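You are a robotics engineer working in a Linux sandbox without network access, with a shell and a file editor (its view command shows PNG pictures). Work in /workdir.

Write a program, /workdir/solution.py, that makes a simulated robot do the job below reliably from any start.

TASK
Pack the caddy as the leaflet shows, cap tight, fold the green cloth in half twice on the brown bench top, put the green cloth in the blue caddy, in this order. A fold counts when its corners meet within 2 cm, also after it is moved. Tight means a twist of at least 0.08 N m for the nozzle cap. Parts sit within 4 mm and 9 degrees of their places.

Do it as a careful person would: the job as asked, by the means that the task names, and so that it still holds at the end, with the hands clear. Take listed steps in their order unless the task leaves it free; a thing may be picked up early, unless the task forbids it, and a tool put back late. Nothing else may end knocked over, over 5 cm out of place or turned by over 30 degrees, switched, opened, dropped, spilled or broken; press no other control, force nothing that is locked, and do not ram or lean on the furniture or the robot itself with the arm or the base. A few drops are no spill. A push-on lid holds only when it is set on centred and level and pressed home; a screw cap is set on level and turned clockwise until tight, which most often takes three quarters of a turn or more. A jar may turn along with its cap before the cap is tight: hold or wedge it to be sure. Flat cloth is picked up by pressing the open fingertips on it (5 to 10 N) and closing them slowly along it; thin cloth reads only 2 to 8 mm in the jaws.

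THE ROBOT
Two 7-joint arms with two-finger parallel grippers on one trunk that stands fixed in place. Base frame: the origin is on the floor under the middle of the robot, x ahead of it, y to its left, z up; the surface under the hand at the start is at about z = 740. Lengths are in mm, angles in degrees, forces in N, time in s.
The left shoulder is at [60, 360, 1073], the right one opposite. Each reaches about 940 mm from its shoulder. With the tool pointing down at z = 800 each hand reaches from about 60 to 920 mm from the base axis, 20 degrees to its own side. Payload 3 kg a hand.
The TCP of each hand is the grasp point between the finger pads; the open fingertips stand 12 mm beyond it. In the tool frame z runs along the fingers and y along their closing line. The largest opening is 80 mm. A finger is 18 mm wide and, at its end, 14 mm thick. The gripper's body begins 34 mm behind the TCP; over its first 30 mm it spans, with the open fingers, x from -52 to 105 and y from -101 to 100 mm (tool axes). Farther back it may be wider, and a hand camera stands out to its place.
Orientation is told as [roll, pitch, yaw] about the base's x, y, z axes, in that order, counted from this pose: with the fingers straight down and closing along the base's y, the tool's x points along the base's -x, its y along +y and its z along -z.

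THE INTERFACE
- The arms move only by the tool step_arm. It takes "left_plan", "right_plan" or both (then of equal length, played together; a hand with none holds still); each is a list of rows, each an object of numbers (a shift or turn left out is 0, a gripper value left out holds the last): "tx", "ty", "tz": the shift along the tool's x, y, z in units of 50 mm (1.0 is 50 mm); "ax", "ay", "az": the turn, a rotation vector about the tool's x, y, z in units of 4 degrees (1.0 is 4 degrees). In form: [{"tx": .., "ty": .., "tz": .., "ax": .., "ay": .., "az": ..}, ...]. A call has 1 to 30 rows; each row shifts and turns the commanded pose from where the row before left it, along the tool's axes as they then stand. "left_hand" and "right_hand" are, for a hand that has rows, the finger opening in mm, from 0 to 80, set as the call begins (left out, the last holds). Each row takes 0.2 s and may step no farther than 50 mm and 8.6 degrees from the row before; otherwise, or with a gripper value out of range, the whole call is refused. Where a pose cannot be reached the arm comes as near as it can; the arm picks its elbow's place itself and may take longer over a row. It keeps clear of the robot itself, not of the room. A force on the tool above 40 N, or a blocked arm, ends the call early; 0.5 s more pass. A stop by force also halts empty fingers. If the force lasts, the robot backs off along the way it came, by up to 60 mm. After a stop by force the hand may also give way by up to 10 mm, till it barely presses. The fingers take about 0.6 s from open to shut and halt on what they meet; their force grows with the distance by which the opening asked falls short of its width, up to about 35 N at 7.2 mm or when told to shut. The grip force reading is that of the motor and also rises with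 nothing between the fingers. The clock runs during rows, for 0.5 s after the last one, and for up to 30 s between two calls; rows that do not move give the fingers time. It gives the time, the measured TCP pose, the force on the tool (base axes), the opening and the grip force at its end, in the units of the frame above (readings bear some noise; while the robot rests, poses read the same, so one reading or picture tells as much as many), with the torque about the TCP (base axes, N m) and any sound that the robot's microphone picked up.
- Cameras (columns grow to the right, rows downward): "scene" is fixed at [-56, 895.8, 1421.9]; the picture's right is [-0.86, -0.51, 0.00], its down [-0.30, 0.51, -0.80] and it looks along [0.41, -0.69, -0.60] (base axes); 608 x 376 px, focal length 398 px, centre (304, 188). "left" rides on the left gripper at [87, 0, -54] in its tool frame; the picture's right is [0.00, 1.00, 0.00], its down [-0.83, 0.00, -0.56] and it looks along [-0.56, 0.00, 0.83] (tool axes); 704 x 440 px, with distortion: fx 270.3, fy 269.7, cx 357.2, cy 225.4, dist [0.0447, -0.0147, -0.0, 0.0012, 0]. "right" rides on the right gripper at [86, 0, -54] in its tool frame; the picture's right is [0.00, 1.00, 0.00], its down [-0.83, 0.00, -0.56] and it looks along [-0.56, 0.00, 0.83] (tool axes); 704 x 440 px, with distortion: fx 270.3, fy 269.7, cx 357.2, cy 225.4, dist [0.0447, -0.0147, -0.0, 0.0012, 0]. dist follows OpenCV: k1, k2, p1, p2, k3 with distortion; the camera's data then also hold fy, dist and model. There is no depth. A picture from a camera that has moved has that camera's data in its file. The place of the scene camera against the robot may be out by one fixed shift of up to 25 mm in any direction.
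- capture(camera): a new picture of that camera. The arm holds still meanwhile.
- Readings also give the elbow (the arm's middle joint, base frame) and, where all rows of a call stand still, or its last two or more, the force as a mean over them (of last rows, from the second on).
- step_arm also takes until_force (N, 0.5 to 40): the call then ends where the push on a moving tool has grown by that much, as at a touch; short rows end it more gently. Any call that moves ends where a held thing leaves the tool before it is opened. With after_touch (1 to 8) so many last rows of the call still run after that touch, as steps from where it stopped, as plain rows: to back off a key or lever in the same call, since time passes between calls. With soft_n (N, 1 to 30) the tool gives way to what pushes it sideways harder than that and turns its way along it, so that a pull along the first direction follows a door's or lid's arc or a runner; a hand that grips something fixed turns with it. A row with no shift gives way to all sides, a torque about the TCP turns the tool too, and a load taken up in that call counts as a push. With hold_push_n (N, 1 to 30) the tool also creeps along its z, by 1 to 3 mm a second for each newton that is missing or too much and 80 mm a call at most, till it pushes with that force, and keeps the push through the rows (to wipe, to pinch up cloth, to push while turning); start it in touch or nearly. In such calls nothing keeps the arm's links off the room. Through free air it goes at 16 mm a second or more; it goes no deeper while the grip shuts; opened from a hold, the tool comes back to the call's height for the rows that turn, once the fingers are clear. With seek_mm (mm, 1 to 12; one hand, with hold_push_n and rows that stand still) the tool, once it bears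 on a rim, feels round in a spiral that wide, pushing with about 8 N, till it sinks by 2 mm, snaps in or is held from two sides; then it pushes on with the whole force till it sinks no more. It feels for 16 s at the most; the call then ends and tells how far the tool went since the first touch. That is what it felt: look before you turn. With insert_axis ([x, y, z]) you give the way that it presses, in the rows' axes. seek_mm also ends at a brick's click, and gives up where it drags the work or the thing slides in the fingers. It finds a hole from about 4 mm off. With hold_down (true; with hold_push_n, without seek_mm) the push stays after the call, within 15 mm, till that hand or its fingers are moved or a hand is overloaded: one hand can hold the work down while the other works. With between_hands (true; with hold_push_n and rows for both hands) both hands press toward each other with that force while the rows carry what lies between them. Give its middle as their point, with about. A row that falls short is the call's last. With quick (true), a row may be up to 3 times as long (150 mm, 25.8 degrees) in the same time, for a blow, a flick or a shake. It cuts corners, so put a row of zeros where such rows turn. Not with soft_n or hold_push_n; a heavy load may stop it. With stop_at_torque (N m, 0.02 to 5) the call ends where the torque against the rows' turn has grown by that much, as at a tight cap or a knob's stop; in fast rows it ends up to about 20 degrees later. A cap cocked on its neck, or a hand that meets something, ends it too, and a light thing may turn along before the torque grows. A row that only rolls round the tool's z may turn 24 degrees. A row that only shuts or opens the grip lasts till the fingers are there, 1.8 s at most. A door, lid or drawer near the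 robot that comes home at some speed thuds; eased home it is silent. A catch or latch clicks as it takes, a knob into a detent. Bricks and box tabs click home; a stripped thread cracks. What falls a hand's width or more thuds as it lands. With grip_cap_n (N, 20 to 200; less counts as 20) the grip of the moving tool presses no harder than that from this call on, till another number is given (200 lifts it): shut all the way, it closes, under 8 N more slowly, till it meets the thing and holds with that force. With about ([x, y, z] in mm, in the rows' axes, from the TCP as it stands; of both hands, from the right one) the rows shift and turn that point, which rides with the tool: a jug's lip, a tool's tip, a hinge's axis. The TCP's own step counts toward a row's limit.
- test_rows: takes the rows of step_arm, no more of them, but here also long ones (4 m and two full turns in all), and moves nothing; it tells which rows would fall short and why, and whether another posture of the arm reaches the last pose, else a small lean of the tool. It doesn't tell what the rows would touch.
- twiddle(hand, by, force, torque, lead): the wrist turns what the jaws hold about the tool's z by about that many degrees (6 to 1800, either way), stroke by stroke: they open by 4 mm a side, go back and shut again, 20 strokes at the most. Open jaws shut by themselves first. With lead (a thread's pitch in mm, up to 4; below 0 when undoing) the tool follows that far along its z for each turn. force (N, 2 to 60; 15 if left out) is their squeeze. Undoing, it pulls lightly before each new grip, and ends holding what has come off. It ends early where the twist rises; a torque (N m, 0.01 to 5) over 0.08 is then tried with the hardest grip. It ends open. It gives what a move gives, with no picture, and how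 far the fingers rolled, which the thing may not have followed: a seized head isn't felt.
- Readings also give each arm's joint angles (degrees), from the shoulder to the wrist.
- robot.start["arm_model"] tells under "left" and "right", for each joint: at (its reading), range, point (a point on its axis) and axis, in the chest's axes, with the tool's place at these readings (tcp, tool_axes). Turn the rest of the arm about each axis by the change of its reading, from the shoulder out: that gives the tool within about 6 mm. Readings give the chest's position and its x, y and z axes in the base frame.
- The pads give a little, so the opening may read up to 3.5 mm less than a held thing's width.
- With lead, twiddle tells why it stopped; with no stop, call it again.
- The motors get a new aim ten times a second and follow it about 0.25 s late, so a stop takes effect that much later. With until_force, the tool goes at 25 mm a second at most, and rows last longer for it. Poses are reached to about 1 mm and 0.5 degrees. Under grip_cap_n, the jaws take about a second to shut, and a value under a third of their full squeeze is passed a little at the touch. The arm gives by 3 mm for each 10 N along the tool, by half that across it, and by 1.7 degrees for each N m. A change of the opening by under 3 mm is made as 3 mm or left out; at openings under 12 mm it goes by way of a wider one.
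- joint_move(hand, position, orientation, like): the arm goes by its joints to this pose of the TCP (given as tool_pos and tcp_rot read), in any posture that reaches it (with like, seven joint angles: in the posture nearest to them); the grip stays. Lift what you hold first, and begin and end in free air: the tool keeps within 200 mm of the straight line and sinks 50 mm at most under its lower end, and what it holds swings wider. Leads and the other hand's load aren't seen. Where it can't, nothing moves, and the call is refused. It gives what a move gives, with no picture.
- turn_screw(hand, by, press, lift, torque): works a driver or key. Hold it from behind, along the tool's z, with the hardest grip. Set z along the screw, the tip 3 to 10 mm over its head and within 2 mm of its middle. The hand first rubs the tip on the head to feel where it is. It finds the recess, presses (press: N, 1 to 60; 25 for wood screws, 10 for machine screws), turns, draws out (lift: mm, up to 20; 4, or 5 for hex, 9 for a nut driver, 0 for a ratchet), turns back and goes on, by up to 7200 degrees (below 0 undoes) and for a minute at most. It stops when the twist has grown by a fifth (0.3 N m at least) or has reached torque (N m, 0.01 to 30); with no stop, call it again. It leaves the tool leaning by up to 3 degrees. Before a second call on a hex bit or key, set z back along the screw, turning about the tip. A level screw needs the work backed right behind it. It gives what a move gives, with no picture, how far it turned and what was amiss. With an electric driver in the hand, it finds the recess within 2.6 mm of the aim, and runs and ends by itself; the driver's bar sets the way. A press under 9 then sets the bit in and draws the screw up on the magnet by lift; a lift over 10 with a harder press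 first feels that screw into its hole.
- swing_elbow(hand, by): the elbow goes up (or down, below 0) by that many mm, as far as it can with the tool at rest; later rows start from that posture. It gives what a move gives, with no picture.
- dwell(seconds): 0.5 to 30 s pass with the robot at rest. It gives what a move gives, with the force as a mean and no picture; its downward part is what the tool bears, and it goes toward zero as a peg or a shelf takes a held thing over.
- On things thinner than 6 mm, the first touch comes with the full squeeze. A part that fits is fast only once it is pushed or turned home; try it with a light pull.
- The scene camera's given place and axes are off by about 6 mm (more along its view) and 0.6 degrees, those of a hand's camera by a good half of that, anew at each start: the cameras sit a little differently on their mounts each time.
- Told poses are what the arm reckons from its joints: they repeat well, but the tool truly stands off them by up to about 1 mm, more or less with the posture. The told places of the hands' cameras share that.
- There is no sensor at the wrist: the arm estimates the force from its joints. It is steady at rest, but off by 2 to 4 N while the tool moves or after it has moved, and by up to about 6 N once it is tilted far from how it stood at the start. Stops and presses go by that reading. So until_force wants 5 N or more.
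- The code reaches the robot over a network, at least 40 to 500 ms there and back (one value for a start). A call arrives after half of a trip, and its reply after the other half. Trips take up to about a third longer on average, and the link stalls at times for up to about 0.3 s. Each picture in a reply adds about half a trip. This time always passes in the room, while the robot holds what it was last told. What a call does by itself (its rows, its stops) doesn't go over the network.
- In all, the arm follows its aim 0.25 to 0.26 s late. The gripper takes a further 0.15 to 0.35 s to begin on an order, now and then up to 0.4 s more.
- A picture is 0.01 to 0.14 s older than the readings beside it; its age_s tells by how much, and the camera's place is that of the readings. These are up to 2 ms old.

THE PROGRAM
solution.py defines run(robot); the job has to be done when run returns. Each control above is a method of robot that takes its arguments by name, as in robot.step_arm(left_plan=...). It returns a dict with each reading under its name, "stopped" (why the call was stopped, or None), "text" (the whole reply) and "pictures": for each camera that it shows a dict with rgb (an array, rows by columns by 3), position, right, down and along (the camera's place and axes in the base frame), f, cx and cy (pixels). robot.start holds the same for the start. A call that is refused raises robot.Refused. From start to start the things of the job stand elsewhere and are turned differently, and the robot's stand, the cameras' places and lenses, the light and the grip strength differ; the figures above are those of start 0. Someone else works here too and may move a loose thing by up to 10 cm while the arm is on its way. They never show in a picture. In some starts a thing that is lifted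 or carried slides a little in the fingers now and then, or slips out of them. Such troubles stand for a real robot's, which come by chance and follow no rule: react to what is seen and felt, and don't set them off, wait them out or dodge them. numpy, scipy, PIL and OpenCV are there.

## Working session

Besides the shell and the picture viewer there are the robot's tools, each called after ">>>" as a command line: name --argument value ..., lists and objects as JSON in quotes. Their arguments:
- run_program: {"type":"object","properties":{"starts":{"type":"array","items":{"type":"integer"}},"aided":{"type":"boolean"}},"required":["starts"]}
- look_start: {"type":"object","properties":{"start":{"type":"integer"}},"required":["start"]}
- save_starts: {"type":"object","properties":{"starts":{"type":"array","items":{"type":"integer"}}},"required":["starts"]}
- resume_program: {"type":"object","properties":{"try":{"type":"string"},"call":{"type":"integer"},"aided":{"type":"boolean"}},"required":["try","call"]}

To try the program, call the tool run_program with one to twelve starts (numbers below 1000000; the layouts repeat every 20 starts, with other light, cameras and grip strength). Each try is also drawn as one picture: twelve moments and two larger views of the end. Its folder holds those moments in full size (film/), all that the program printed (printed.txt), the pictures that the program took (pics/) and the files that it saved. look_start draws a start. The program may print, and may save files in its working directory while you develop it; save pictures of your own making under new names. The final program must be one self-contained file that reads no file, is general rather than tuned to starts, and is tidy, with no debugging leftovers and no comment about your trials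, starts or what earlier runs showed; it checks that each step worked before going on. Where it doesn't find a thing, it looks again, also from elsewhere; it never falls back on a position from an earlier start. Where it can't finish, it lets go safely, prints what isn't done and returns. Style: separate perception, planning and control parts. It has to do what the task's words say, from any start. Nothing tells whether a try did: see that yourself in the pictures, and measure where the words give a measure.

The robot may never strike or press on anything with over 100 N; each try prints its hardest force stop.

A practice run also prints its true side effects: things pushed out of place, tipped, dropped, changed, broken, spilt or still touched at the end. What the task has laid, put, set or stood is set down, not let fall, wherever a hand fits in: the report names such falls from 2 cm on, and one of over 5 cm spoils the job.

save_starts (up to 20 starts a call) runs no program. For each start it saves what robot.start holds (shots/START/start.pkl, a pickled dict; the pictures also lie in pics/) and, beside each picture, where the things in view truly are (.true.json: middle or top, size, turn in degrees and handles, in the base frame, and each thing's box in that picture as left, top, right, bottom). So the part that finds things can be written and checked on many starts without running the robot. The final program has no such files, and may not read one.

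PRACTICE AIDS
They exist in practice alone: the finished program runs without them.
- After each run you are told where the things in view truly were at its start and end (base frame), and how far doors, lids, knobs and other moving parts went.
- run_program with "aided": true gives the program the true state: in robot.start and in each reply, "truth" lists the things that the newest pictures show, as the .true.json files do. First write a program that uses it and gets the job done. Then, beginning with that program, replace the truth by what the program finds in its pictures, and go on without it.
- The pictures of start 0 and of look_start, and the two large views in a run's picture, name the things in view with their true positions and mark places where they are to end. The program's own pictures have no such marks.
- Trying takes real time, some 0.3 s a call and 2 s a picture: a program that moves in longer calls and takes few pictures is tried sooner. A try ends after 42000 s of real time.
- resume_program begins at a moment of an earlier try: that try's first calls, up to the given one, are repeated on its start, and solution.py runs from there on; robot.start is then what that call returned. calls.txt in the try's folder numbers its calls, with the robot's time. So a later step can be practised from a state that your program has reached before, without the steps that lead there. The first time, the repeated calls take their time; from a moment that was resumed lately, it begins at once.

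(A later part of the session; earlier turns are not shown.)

View /workdir/dev/m_scene0.png

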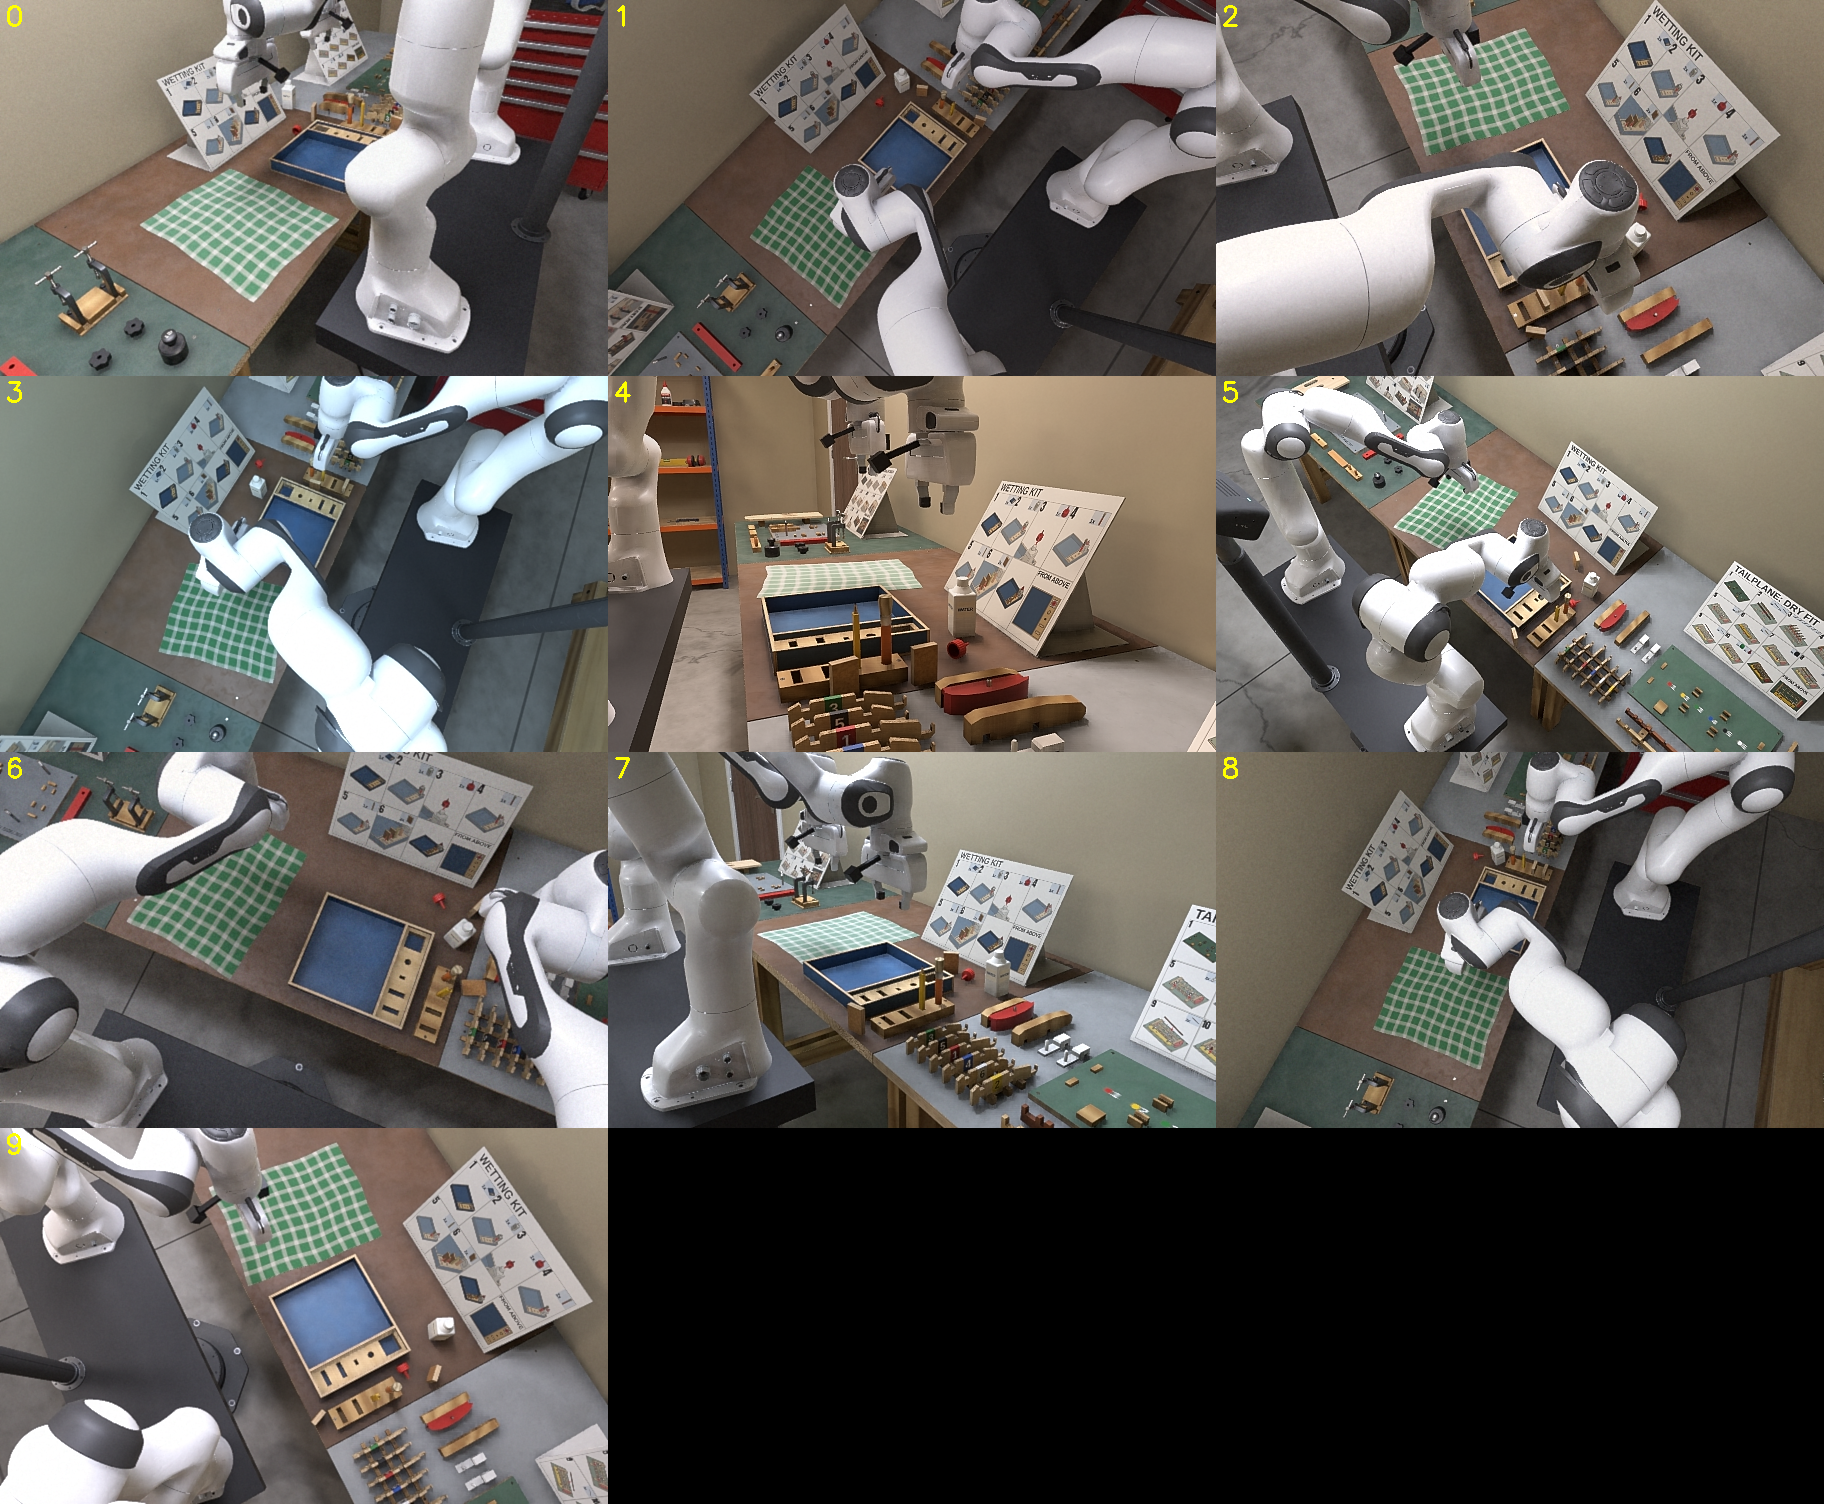

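View /workdir/dev/m_right0.png

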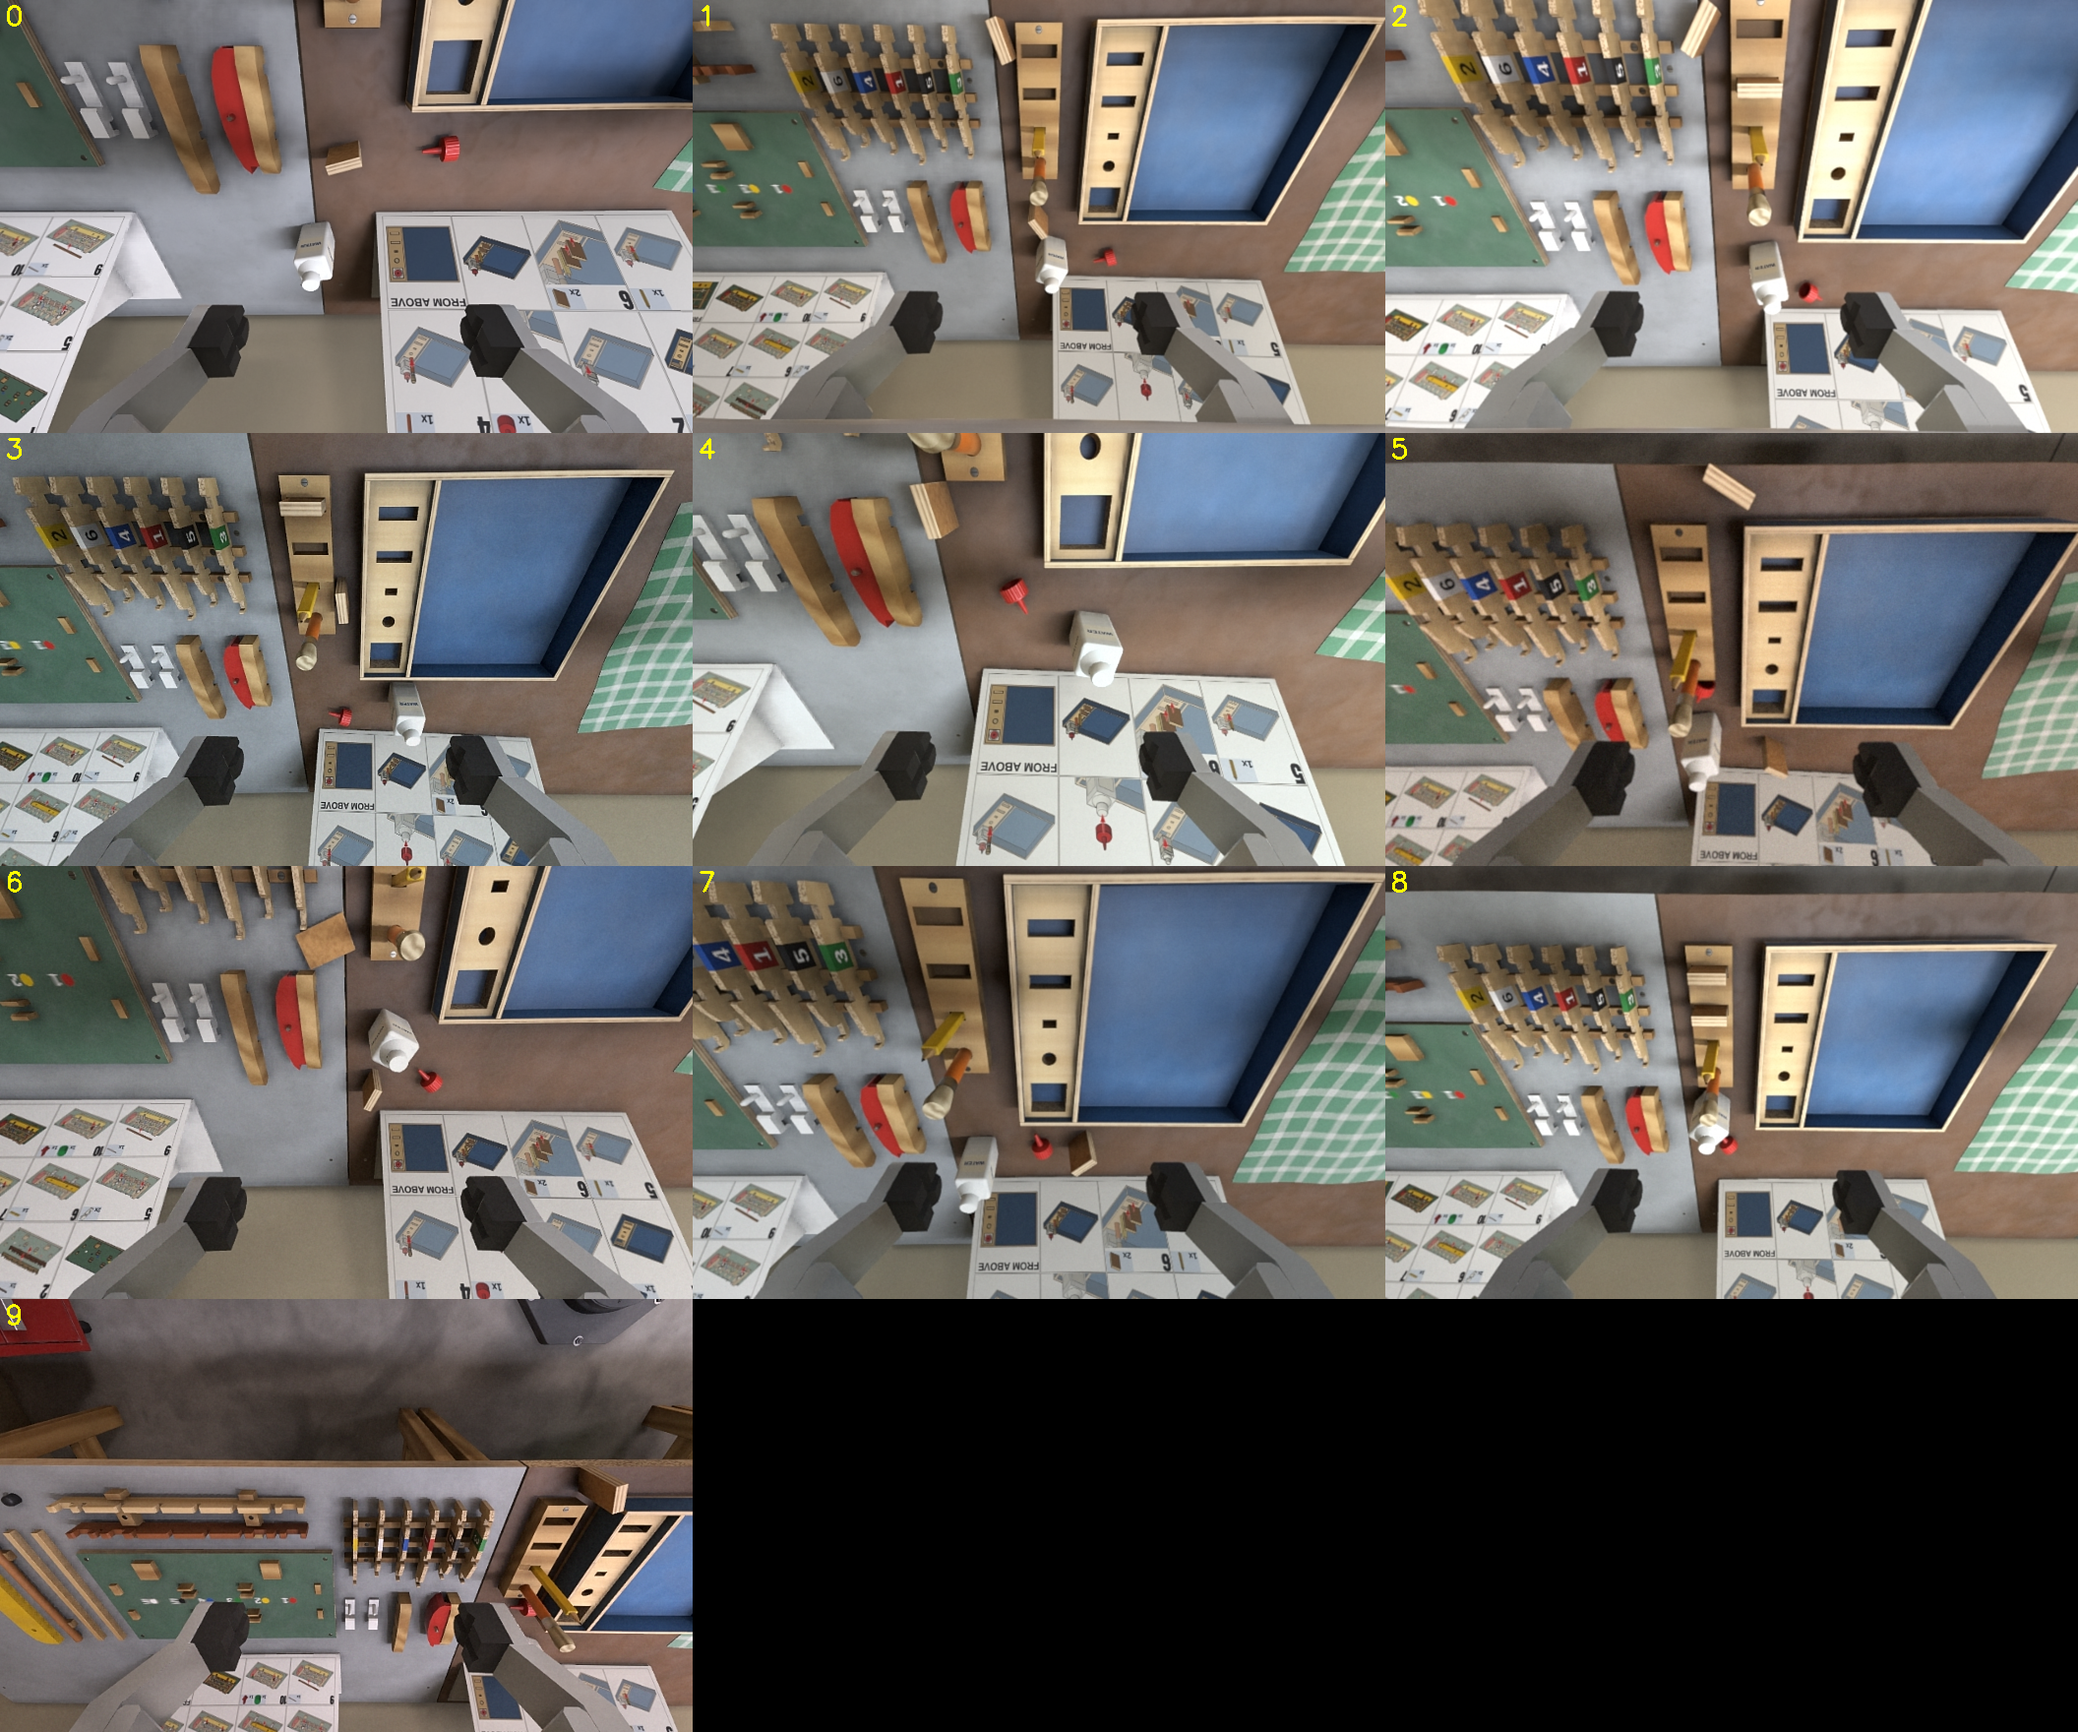

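```bash
cd /workdir; cat > dev/lib0.py <<'E'
import numpy as np, cv2, pickle
from scipy.spatial.transform import Rotation as Rot
R0=np.diag([-1.,1,-1])
def rot(r,p,y): return Rot.from_euler('xyz',[r,p,y],degrees=True).as_matrix()@R0
def rpy(R): return Rot.from_matrix(R@R0).as_euler('xyz',degrees=True)
class Bot:
    def __init__(s,robot):
        s.r=robot; s.last=robot.start; s.n=0
    def pose(s,h): return np.array(s.last[h+'_tool_pos'],float), rot(*s.last[h+'_tcp_rot'])
    def rows(s,h,way,step=45,turn=8):
        p,R=s.pose(h); out=[]
        for q,Q in way:
            q=np.array(q,float); rv=Rot.from_matrix(R.T@Q).as_rotvec()
            n=int(max(1,np.ceil(np.linalg.norm(q-p)/step),np.ceil(np.degrees(np.linalg.norm(rv))/turn)))
            d=(q-p)/n; dR=Rot.from_rotvec(rv/n).as_matrix()
            for i in range(n):
                t=R.T@d/50; a=np.degrees(rv/n)/4
                out.append(dict(tx=t[0],ty=t[1],tz=t[2],ax=a[0],ay=a[1],az=a[2])); R=R@dR
            p=q
        return [{k:float(v) for k,v in r.items()} for r in out]
    def go(s,h,p,R=None,grip=None,step=45,turn=8,**kw):
        if R is None: R=s.pose(h)[1]
        rows=s.rows(h,[(p,R)],step,turn)
        for i in range(0,len(rows),30):
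            a={h+'_plan':rows[i:i+30]}
            if grip is not None: a[h+'_hand']=grip
            s.last=s.r.step_arm(**a,**kw)
            if s.last['stopped']: break
        s.show(h,p)
        return s.last
    def show(s,h,p=None):
        l=s.last
        print('t',l['time'],h,None if p is None else np.round(p,1),l[h+'_tool_pos'],l[h+'_tcp_rot'],'F',l[h+'_ft_force'],'w',l[h+'_grip_width'],l[h+'_finger_force'],'q',l[h+'_joint angles'],l['stopped'],list(l.get('pictures',{})))
    def grip(s,h,w,n=4,**kw):
        s.last=s.r.step_arm(**{h+'_plan':[{}]*n,h+'_hand':w},**kw); s.show(h); return s.last
    def snap(s,cam,name):
        r=s.r.capture(camera=cam)
        pic=r['pictures'][cam]
        pickle.dump(dict(pic=pic,truth=r.get('truth'),last={k:v for k,v in s.last.items() if k!='pictures'}),open(name+'.pkl','wb'))
        cv2.imwrite(name+'.png',pic['rgb'][...,::-1]); return r
def find(truth,name):
    if isinstance(truth,dict): truth=truth.get('things',truth)
    return [t for t in truth if t['name']==name]
E
cat > dev/e1.py <<'E'
def run(robot):
    b=Bot(robot)
    print(robot.start['truth'])
    print([m for m in dir(robot)])
    h='right'
    b.go('left',[450,400,1050],rot(0,0,0))
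    print(b.last['text'])
    b.go(h,[560,-24,1000],rot(0,-25,0))
    r=b.snap(h,'leaf0'); print(r['text']); print(r.keys())
    for i,(y,z) in enumerate([(80,1000),(-24,1000),(-130,1000),(-130,900),(-24,900),(80,900)]):
        b.go(h,[680 if z>950 else 610,y,z-30],rot(0,-25,0))
        b.snap(h,'leaf%d'%(i+1))
    b.go(h,[450,-160,950],rot(0,30,0))
    b.snap(h,'top0')
    b.go(h,[400,-160,880],rot(0,30,0))
    b.snap(h,'top1')
    b.go(h,[300,-220,950],rot(0,0,0))
    b.snap(h,'top2')
    b.go(h,[570,-220,900],rot(0,0,0))
    b.snap(h,'top3')
    b.go(h,[570,-163,830],rot(0,0,0))
    b.snap(h,'top4')
    b.go(h,[700,-323,900],rot(0,0,0))
    b.snap(h,'top5')
E
cat dev/lib0.py dev/e1.py > solution.py
```

```text
(no output)
```

>>> run_program --starts '[0]' --aided true

```text
start 0: the program ran to its end; ended at 29 s after 27 calls; force stops 0; side effects: none; picture: runs/002_start0/film.png
truly, at the start (base frame, mm): square bottle middle [741.0, -323.0, 795.0], turned -169.0 degrees; round brush middle [453.0, -270.0, 808.0], turned -90.0 degrees; flat pencil middle [407.0, -270.0, 806.0], turned -90.0 degrees; clamp pad middle [301.0, -324.0, 770.0], turned -11.0 degrees; clamp pad middle [604.0, -280.0, 770.0], turned -74.0 degrees; nozzle cap middle [601.0, -163.0, 755.0], turned -84.0 degrees; green cloth middle [484.0, 323.0, 741.0], its own corners [[299.0, 512.0, 741.0], [262.0, 192.0, 741.0], [662.0, 142.0, 741.0], [698.0, 462.0, 741.0]], 100% lying open; brown bench top top [595.0, 135.0, 740.0], turned -90.0 degrees; blue caddy top [420.0, -25.0, 746.0], turned -90.0 degrees; tip block middle [563.0, -390.0, 760.0], turned -90.0 degrees; root block middle [578.0, -465.0, 757.0], turned -90.0 degrees; green rib middle [371.0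, -372.0, 761.0], turned -90.0 degrees; blue caddy middle [420.0, -60.0, 761.0], turned -90.0 degrees; leaflet middle [793.0, -24.0, 873.0], turned -90.0 degrees; black rib middle [366.0, -409.0, 761.0], turned -90.0 degrees; hinge bracket middle [548.0, -520.0, 754.0], turned -90.0 degrees
truly, at the end (base frame, mm): square bottle middle [741.0, -323.0, 795.0], turned -169.0 degrees; round brush middle [453.0, -270.0, 808.0], turned -90.0 degrees; flat pencil middle [407.0, -270.0, 806.0], turned -90.0 degrees; clamp pad middle [301.0, -324.0, 770.0], turned -11.0 degrees; clamp pad middle [604.0, -280.0, 770.0], turned -74.0 degrees; nozzle cap middle [601.0, -163.0, 755.0], turned -84.0 degrees; green cloth middle [484.0, 323.0, 741.0], its own corners [[299.0, 512.0, 741.0], [262.0, 192.0, 741.0], [662.0, 142.0, 741.0], [698.0, 462.0, 741.0]], 100% lying open; brown bench top top [595.0, 135.0, 740.0], turned -90.0 degrees; blue caddy top [420.0, -25.0, 746.0], turned -90.0 degrees; tip block middle [563.0, -390.0, 760.0], turned -90.0 degrees; root block middle [578.0, -465.0, 757.0], turned -90.0 degrees; leaflet middle [793.0, -24.0, 873.0], turned -90.0 degrees; hinge bracket middle [548.0, -566.0, 754.0], turned -90.0 degrees; clamp screw middle [587.0, 648.0, 831.0], turned -90.0 degrees; green rib middle [371.0, -372.0, 761.0], turned -90.0 degrees; upright c-clamp middle [570.0, 648.0, 793.0], turned -90.0 degrees
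 1029.5]
right_tcp_rot: [-0.1, 0.1, 0.2]
right_ft_force: [-0.1, -0.1, 0.6]
right_wrist_torque: [0.1, -0.02, 0.03]
right_grip_width: 80.1
right_finger_force: 0.0
right_joint angles: [5.4, -2.1, 4.6, 127.4, 0.1, 54.8, 9.7]
right_elbow: [129.9, -347.1, 1392.0]
left joints allow a turn about the tool's z of: [250.0, -170.0]
chest position: [0.1, 0.1, 1073.0]
chest axes: [[1.0, 0.0, 0.0001], [0.0, 1.0, 0.0], [-0.0001, 0.0, 1.0]]
t 4.9 right [ 560  -24 1000] [559.7, -23.5, 1000.3] [0.2, -25.0, -0.1] F [1.3, -1.6, 0.2] w 80.1 0.0 q [19.2, 7.3, 15.9, 126.7, -33.8, 29.3, 62.0] None []
taken
dict_keys(['stopped', 'text', 'taken', 'truth', 'pictures'])
t 6.9 right [680  80 970] [679.9, 79.3, 969.9] [0.0, -24.9, -0.1] F [0.6, -1.8, 0.4] w 80.1 0.0 q [25.4, 35.6, 14.4, 89.2, -35.9, 40.7, 60.4] None []
t 8.9 right [680 -24 970] [680.8, -24.5, 969.8] [-0.2, -25.2, 0.2] F [0.6, -1.5, 0.1] w 80.1 0.3 q [17.1, 25.8, 13.3, 105.5, -35.0, 31.3, 55.2] None []
t 10.7 right [ 680 -130  970] [678.9, -128.9, 970.2] [0.2, -24.7, -0.2] F [1.6, -1.0, 0.5] w 80.1 0.0 q [7.6, 18.5, 13.0, 117.4, -30.6, 23.8, 45.1] None []
t 12.5 right [ 610 -130  870] [610.8, -131.5, 869.5] [-0.3, -25.3, 0.0] F [1.9, -0.9, 0.3] w 80.1 0.1 q [19.7, 22.0, -1.1, 128.0, -52.7, 9.8, 69.4] None []
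t 14.3 right [610 -24 870] [609.2, -23.5, 870.4] [0.0, -24.7, -0.2] F [-0.3, -2.1, -0.8] w 80.1 0.1 q [24.5, 27.7, 5.8, 117.4, -48.9, 19.4, 73.8] None []
t 16.1 right [610  80 870] [610.3, 79.8, 869.3] [-0.2, -25.2, 0.4] F [-0.2, -2.3, -0.5] w 80.1 0.0 q [31.9, 36.0, 8.1, 102.9, -45.6, 28.3, 75.6] None []
t 18.7 right [ 450 -160  950] [449.5, -160.4, 950.6] [0.6, 29.7, 0.2] F [-0.3, 1.4, 0.2] w 80.1 0.1 q [-5.1, 7.4, 28.0, 127.2, 8.8, 73.7, 19.0] None []
t 20.3 right [ 400 -160  880] [399.8, -160.4, 879.2] [-0.5, 30.5, 0.1] F [0.7, 1.4, -0.1] w 80.1 0.2 q [-3.2, 9.7, 28.5, 137.6, 8.9, 62.0, 19.8] None []
t 22.3 right [ 300 -220  950] [300.0, -219.9, 949.2] [0.3, -0.1, -0.5] F [1.7, 0.8, -0.3] w 80.1 0.0 q [5.6, -45.1, 31.9, 173.9, 29.5, 50.1, 10.0] None []
t 24.9 right [ 570 -220  900] [570.7, -219.0, 900.9] [-0.1, 0.0, 0.1] F [-0.2, -0.9, 0.1] w 80.1 0.0 q [-17.6, 14.1, 32.7, 131.0, -12.7, 37.7, 24.3] None []
t 26.7 right [ 570 -163  830] [569.0, -162.8, 830.0] [-0.3, -0.2, 0.1] F [0.6, -0.1, 1.0] w 80.1 0.0 q [-7.4, 26.0, 27.1, 127.2, -23.2, 31.4, 37.3] None []
t 28.9 right [ 700 -323  900] [700.4, -323.0, 898.2] [0.4, 0.2, 0.2] F [0.2, -0.1, -0.6] w 80.1 0.1 q [-21.2, 31.0, 26.8, 105.7, -17.7, 47.7, 14.2] None []
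```

```bash
cd /workdir; ls runs/002_start0 runs/002_start0/pics; cat runs/002_start0/calls.txt | head -30; head -c 4500 runs/002_start0/printed.txt | tail -c 1500; cd runs/002_start0; python3 -c "
import cv2,numpy as np
ims=[cv2.imread('leaf%d.png'%i)[::-1,::-1] for i in (1,2,3,6,5,4)]
cv2.imwrite('/workdir/dev/v.png',np.vstack([np.hstack(ims[:3]),np.hstack(ims[3:])]))
cv2.imwrite('/workdir/dev/v2.png',cv2.resize(cv2.imread('leaf0.png')[::-1,::-1],None,fx=2,fy=2,interpolation=cv2.INTER_CUBIC))
"
```

```text
runs/002_start0:
calls.txt
film
film.png
leaf0.pkl
leaf0.png
leaf1.pkl
leaf1.png
leaf2.pkl
leaf2.png
leaf3.pkl
leaf3.png
leaf4.pkl
leaf4.png
leaf5.pkl
leaf5.png
leaf6.pkl
leaf6.png
pics
printed.txt
solution.py
top0.pkl
top0.png
top1.pkl
top1.png
top2.pkl
top2.png
top3.pkl
top3.png
top4.pkl
top4.png
top5.pkl
top5.png

runs/002_start0/pics:
000_left.json
000_left.png
000_right.json
000_right.png
000_scene.json
000_scene.png
003_right.json
003_right.png
006_right.json
006_right.png
008_right.json
008_right.png
011_right.json
011_right.png
013_right.json
013_right.png
015_right.json
015_right.png
018_right.json
018_right.png
020_right.json
020_right.png
022_right.json
022_right.png
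025_right.json
025_right.png
027_right.json
027_right.png
029_right.json
029_right.png
032_right.json
032_right.png
1 2.6 s step_arm
2 4.9 s step_arm
3 5.2 s capture
4 6.9 s step_arm
5 7.2 s capture
6 8.9 s step_arm
7 9.2 s capture
8 10.7 s step_arm
9 11.0 s capture
10 12.5 s step_arm
11 12.8 s capture
12 14.3 s step_arm
13 14.6 s capture
14 16.1 s step_arm
15 16.4 s capture
16 18.7 s step_arm
17 19.0 s capture
18 20.3 s step_arm
19 20.6 s capture
20 22.3 s step_arm
21 22.6 s capture
22 24.9 s step_arm
23 25.1 s capture
24 26.7 s step_arm
25 26.9 s capture
26 28.9 s step_arm
27 29.2 s capture
t_tcp_rot: [0.0, -0.1, 0.0]
left_ft_force: [-0.1, 0.5, 0.4]
left_wrist_torque: [0.08, -0.01, 0.0]
left_grip_width: 80.1
left_finger_force: 0.0
left_joint angles: [4.8, -26.2, -10.1, 148.2, -5.3, 57.8, -1.5]
left_elbow: [-4.9, 380.2, 1392.0]
right_tool_pos: [571.2, -270.1, 1029.5]
right_tcp_rot: [-0.1, 0.1, 0.2]
right_ft_force: [-0.1, -0.1, 0.6]
right_wrist_torque: [0.1, -0.02, 0.03]
right_grip_width: 80.1
right_finger_force: 0.0
right_joint angles: [5.4, -2.1, 4.6, 127.4, 0.1, 54.8, 9.7]
right_elbow: [129.9, -347.1, 1392.0]
left joints allow a turn about the tool's z of: [250.0, -170.0]
chest position: [0.1, 0.1, 1073.0]
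chest axes: [[1.0, 0.0, 0.0001], [0.0, 1.0, 0.0], [-0.0001, 0.0, 1.0]]
t 4.9 right [ 560  -24 1000] [559.7, -23.5, 1000.3] [0.2, -25.0, -0.1] F [1.3, -1.6, 0.2] w 80.1 0.0 q [19.2, 7.3, 15.9, 126.7, -33.8, 29.3, 62.0] None []
taken
dict_keys(['stopped', 'text', 'taken', 'truth', 'pictures'])
t 6.9 right [680  80 970] [679.9, 79.3, 969.9] [0.0, -24.9, -0.1] F [0.6, -1.8, 0.4] w 80.1 0.0 q [25.4, 35.6, 14.4, 89.2, -35.9, 40.7, 60.4] None []
t 8.9 right [680 -24 970] [680.8, -24.5, 969.8] [-0.2, -25.2, 0.2] F [0.6, -1.5, 0.1] w 80.1 0.3 q [17.1, 25.8, 13.3, 105.5, -35.0, 31.3, 55.2] None []
t 10.7 right [ 680 -130  970] [678.9, -128.9, 970.2] [0.2, -24.7, -0.2] F [1.6, -1.0, 0.5] w 80.1 0.0 q [7.6, 18.5, 13.0, 117.4, -30.6, 23.8, 45.1] None []
t 12.5 right [ 610 -130  870] [610.8, -131.5, 869.5] [-0.3, -25.3, 0.0] F [1.9, -0.9, 0.3] w 80.1 0.1 q [19.7, 22.0, -1.
```

View /workdir/dev/v.png

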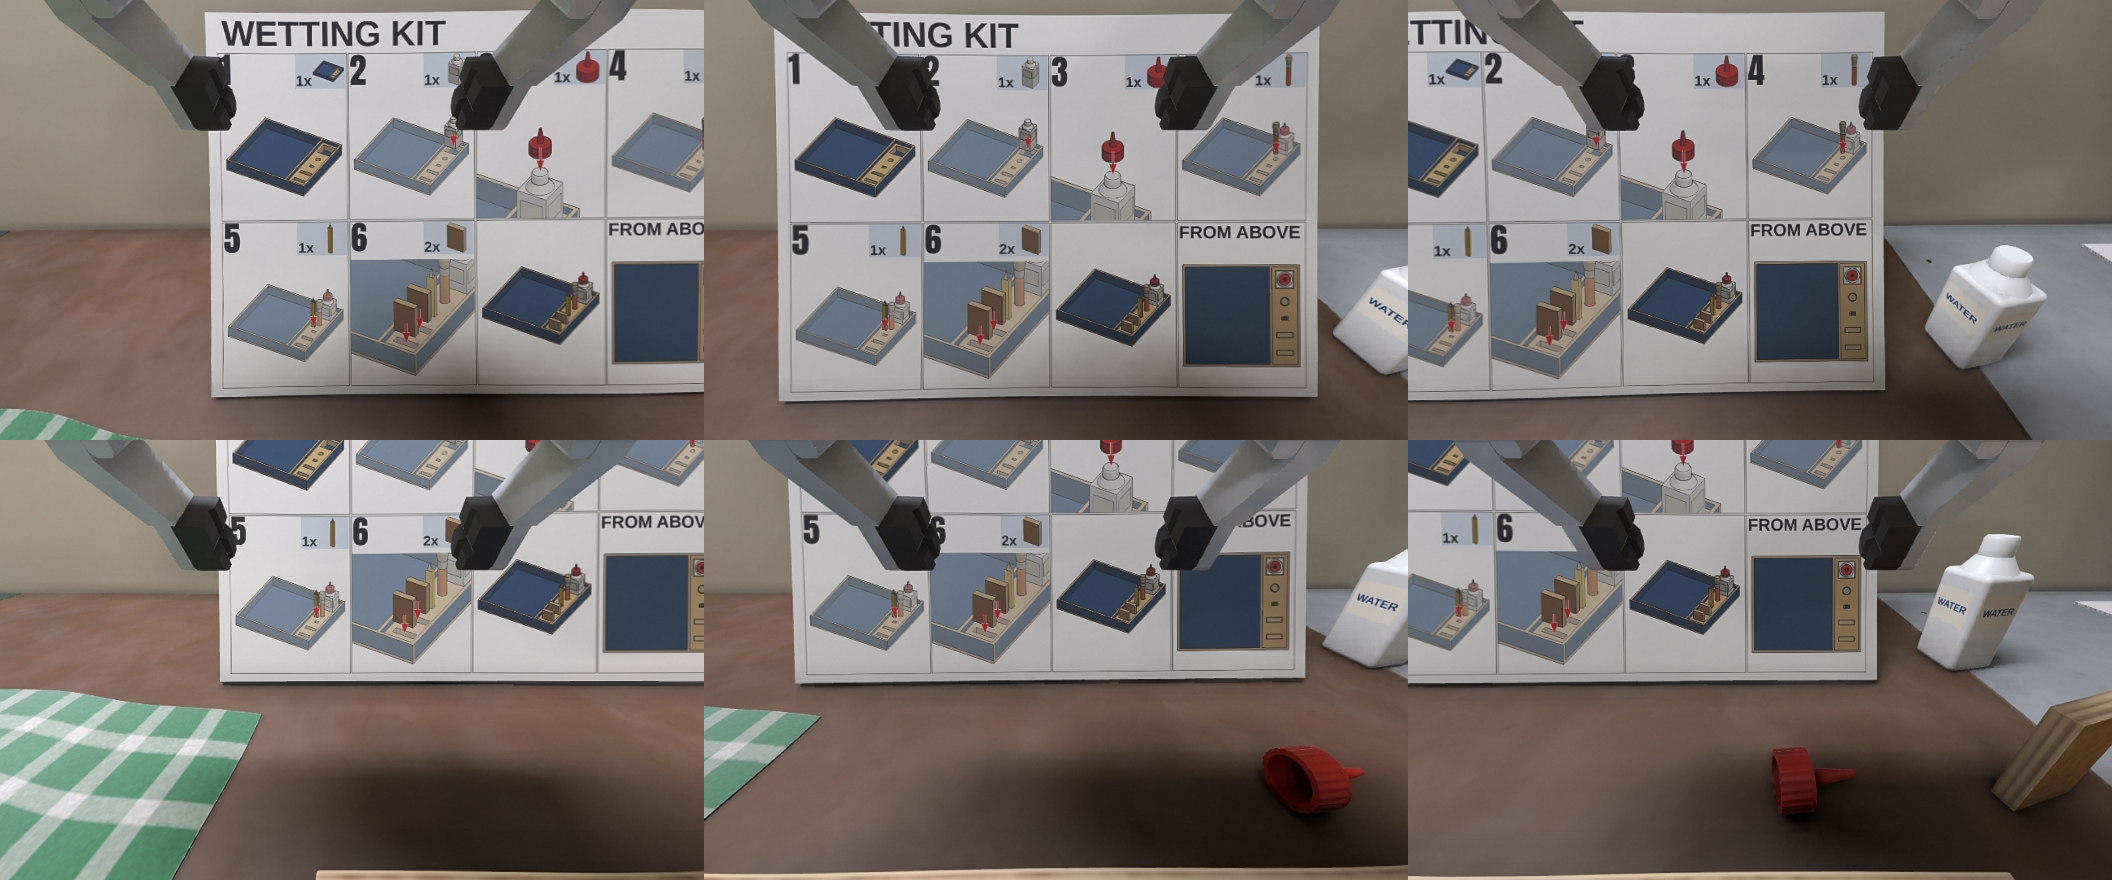

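```bash
cd /workdir/runs/002_start0; python3 -c "
import cv2,numpy as np
ims=[cv2.imread('top%d.png'%i)[::-1,::-1] for i in range(6)]
cv2.imwrite('/workdir/dev/v.png',np.vstack([np.hstack(ims[:3]),np.hstack(ims[3:])]))
"
```

```text
(no output)
```

View /workdir/dev/v.png

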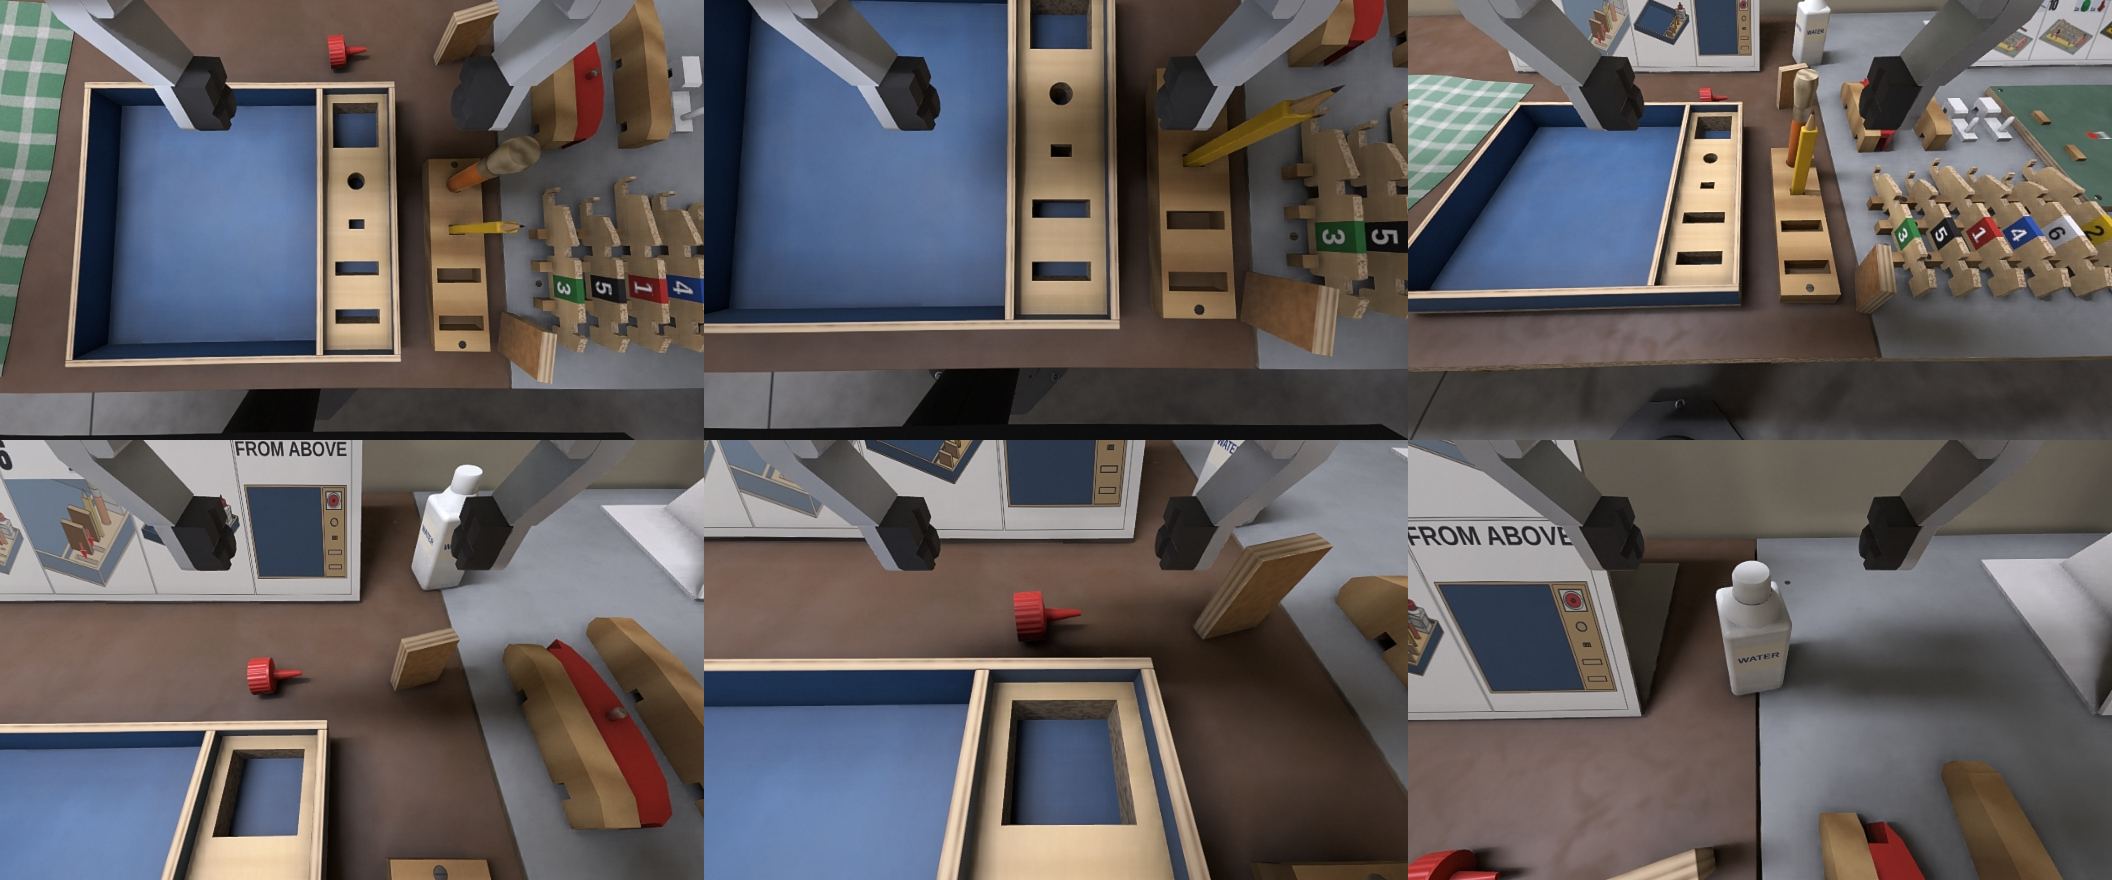

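View /workdir/runs/002_start0/film.png

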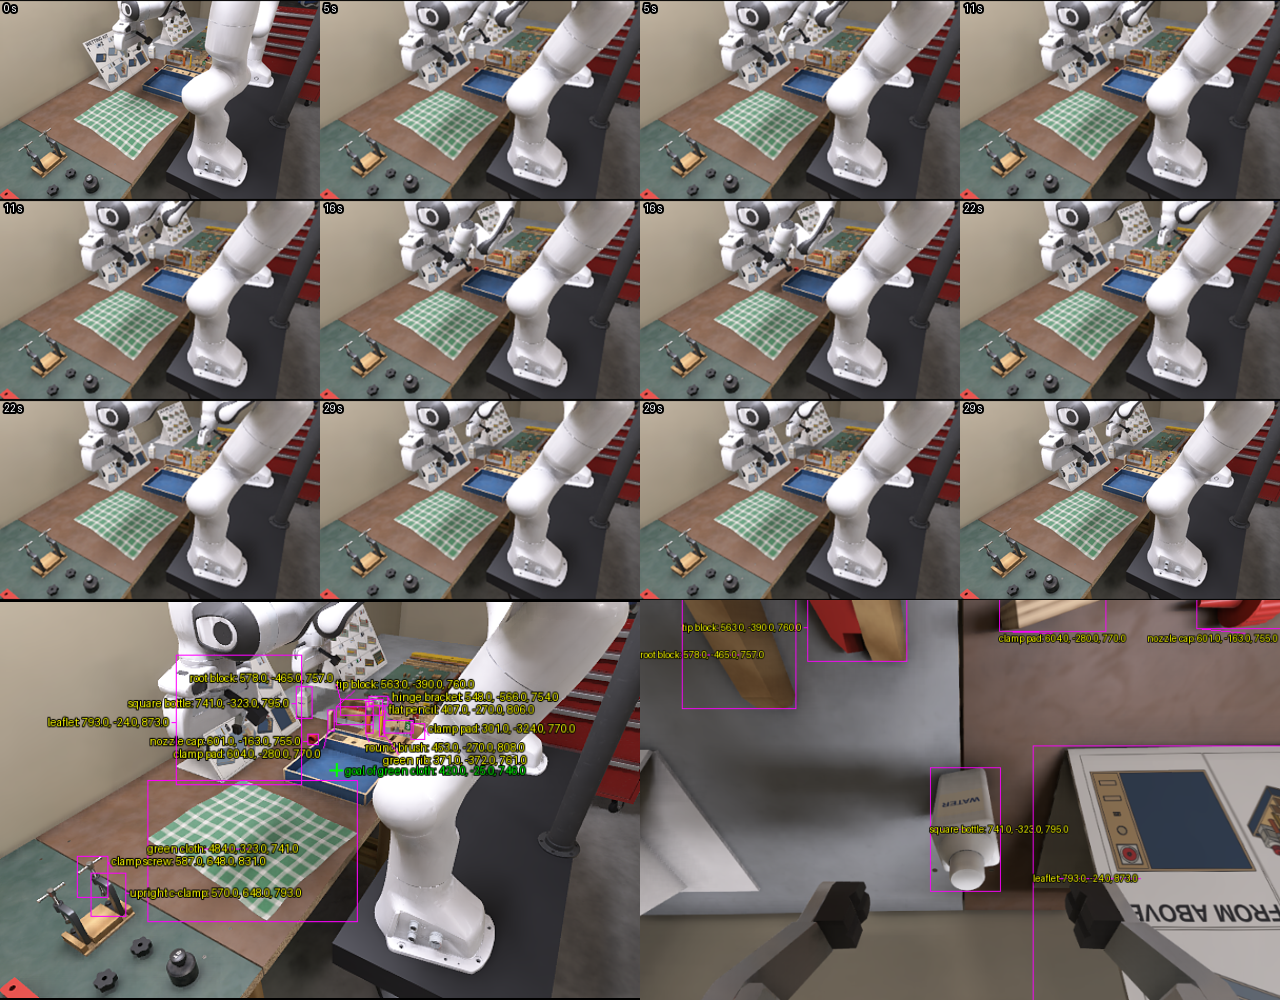

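```bash
cd /workdir; cat >> dev/lib0.py <<'E'
def path(b,h,way,step=45,turn=8,grip=None,**kw):
    rows=b.rows(h,way,step,turn)
    for i in range(0,len(rows),30):
        a={h+'_plan':rows[i:i+30]}
        if grip is not None: a[h+'_hand']=grip
        b.last=b.r.step_arm(**a,**kw)
        if b.last['stopped']: break
    b.show(h,way[-1][0])
def look_at(cam,target,roll=0):
    """tool pose such that the hand camera at cam looks at target; fingers at the picture's lower side"""
    cam=np.array(cam,float); a=np.array(target,float)-cam; a/=np.linalg.norm(a)
    r=np.cross([0,0,1.],a); r/=np.linalg.norm(r); d=np.cross(a,r)
    C=np.array([[0,1,0],[-.8285,0,-.56],[-.56,0,.8285]]).T
    R=np.array([r,d,a]).T@C.T
    u,_,v=np.linalg.svd(R); R=u@v
    return cam-R@np.array([87,0,-54.]),R
def cloth(r):
    t=find(r['truth'],'green cloth')
    if t: print('CLOTH',{k:v for k,v in t[0].items() if k not in('box','name')})
    return t[0] if t else None
E
cat > dev/e2.py <<'E'
import time
def run(robot):
    b=Bot(robot)
    c=np.array(cloth(robot.start)['own_corners']); A,B,C,D=c
    h='left'
    ex=(D-A)/np.linalg.norm(D-A); yaw=np.degrees(np.arctan2(ex[1],ex[0]))
    b.go('right',*look_at([450,-60,960],[480,320,760]))
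    g=(C+D)/2-ex*30
    R=rot(0,0,yaw+90)
    b.go(h,[g[0],g[1],800],R,grip=40)
    b.go(h,[g[0],g[1],760],R)
    b.go(h,[g[0],g[1],745],R,step=2,until_force=5)
    print(b.last['text'])
    b.snap(h,'a0')
    b.grip(h,40,n=5,hold_push_n=7)
    b.grip(h,0,n=10,hold_push_n=7)
    print(b.last['text'])
    b.snap(h,'a1'); cloth(b.snap('right','b1'))
    n=(A+B)/2+ex*30; mid=(g+n)/2; rad=np.linalg.norm(g-n)/2
    def arc(a0,a1): return [(mid+ex*rad*np.cos(a)+[0,0,13+0.7*rad*np.sin(a)],R) for a in np.radians(np.arange(a0,a1+1,5))]
    for i,(a0,a1) in enumerate([(5,30),(35,90),(95,135),(140,175)]):
        path(b,h,arc(a0,a1),step=20)
        cloth(b.snap('right','b%d'%(i+2)))
    b.snap(h,'a2')
    b.grip(h,40)
    b.go(h,b.pose(h)[0]+[0,0,100])
    cloth(b.snap('right','b6'))
    b.go(h,[470,320,1000],rot(0,30,0))
    cloth(b.snap(h,'a3'))
E
cat dev/lib0.py dev/e2.py > solution.py
```

```text
(no output)
```

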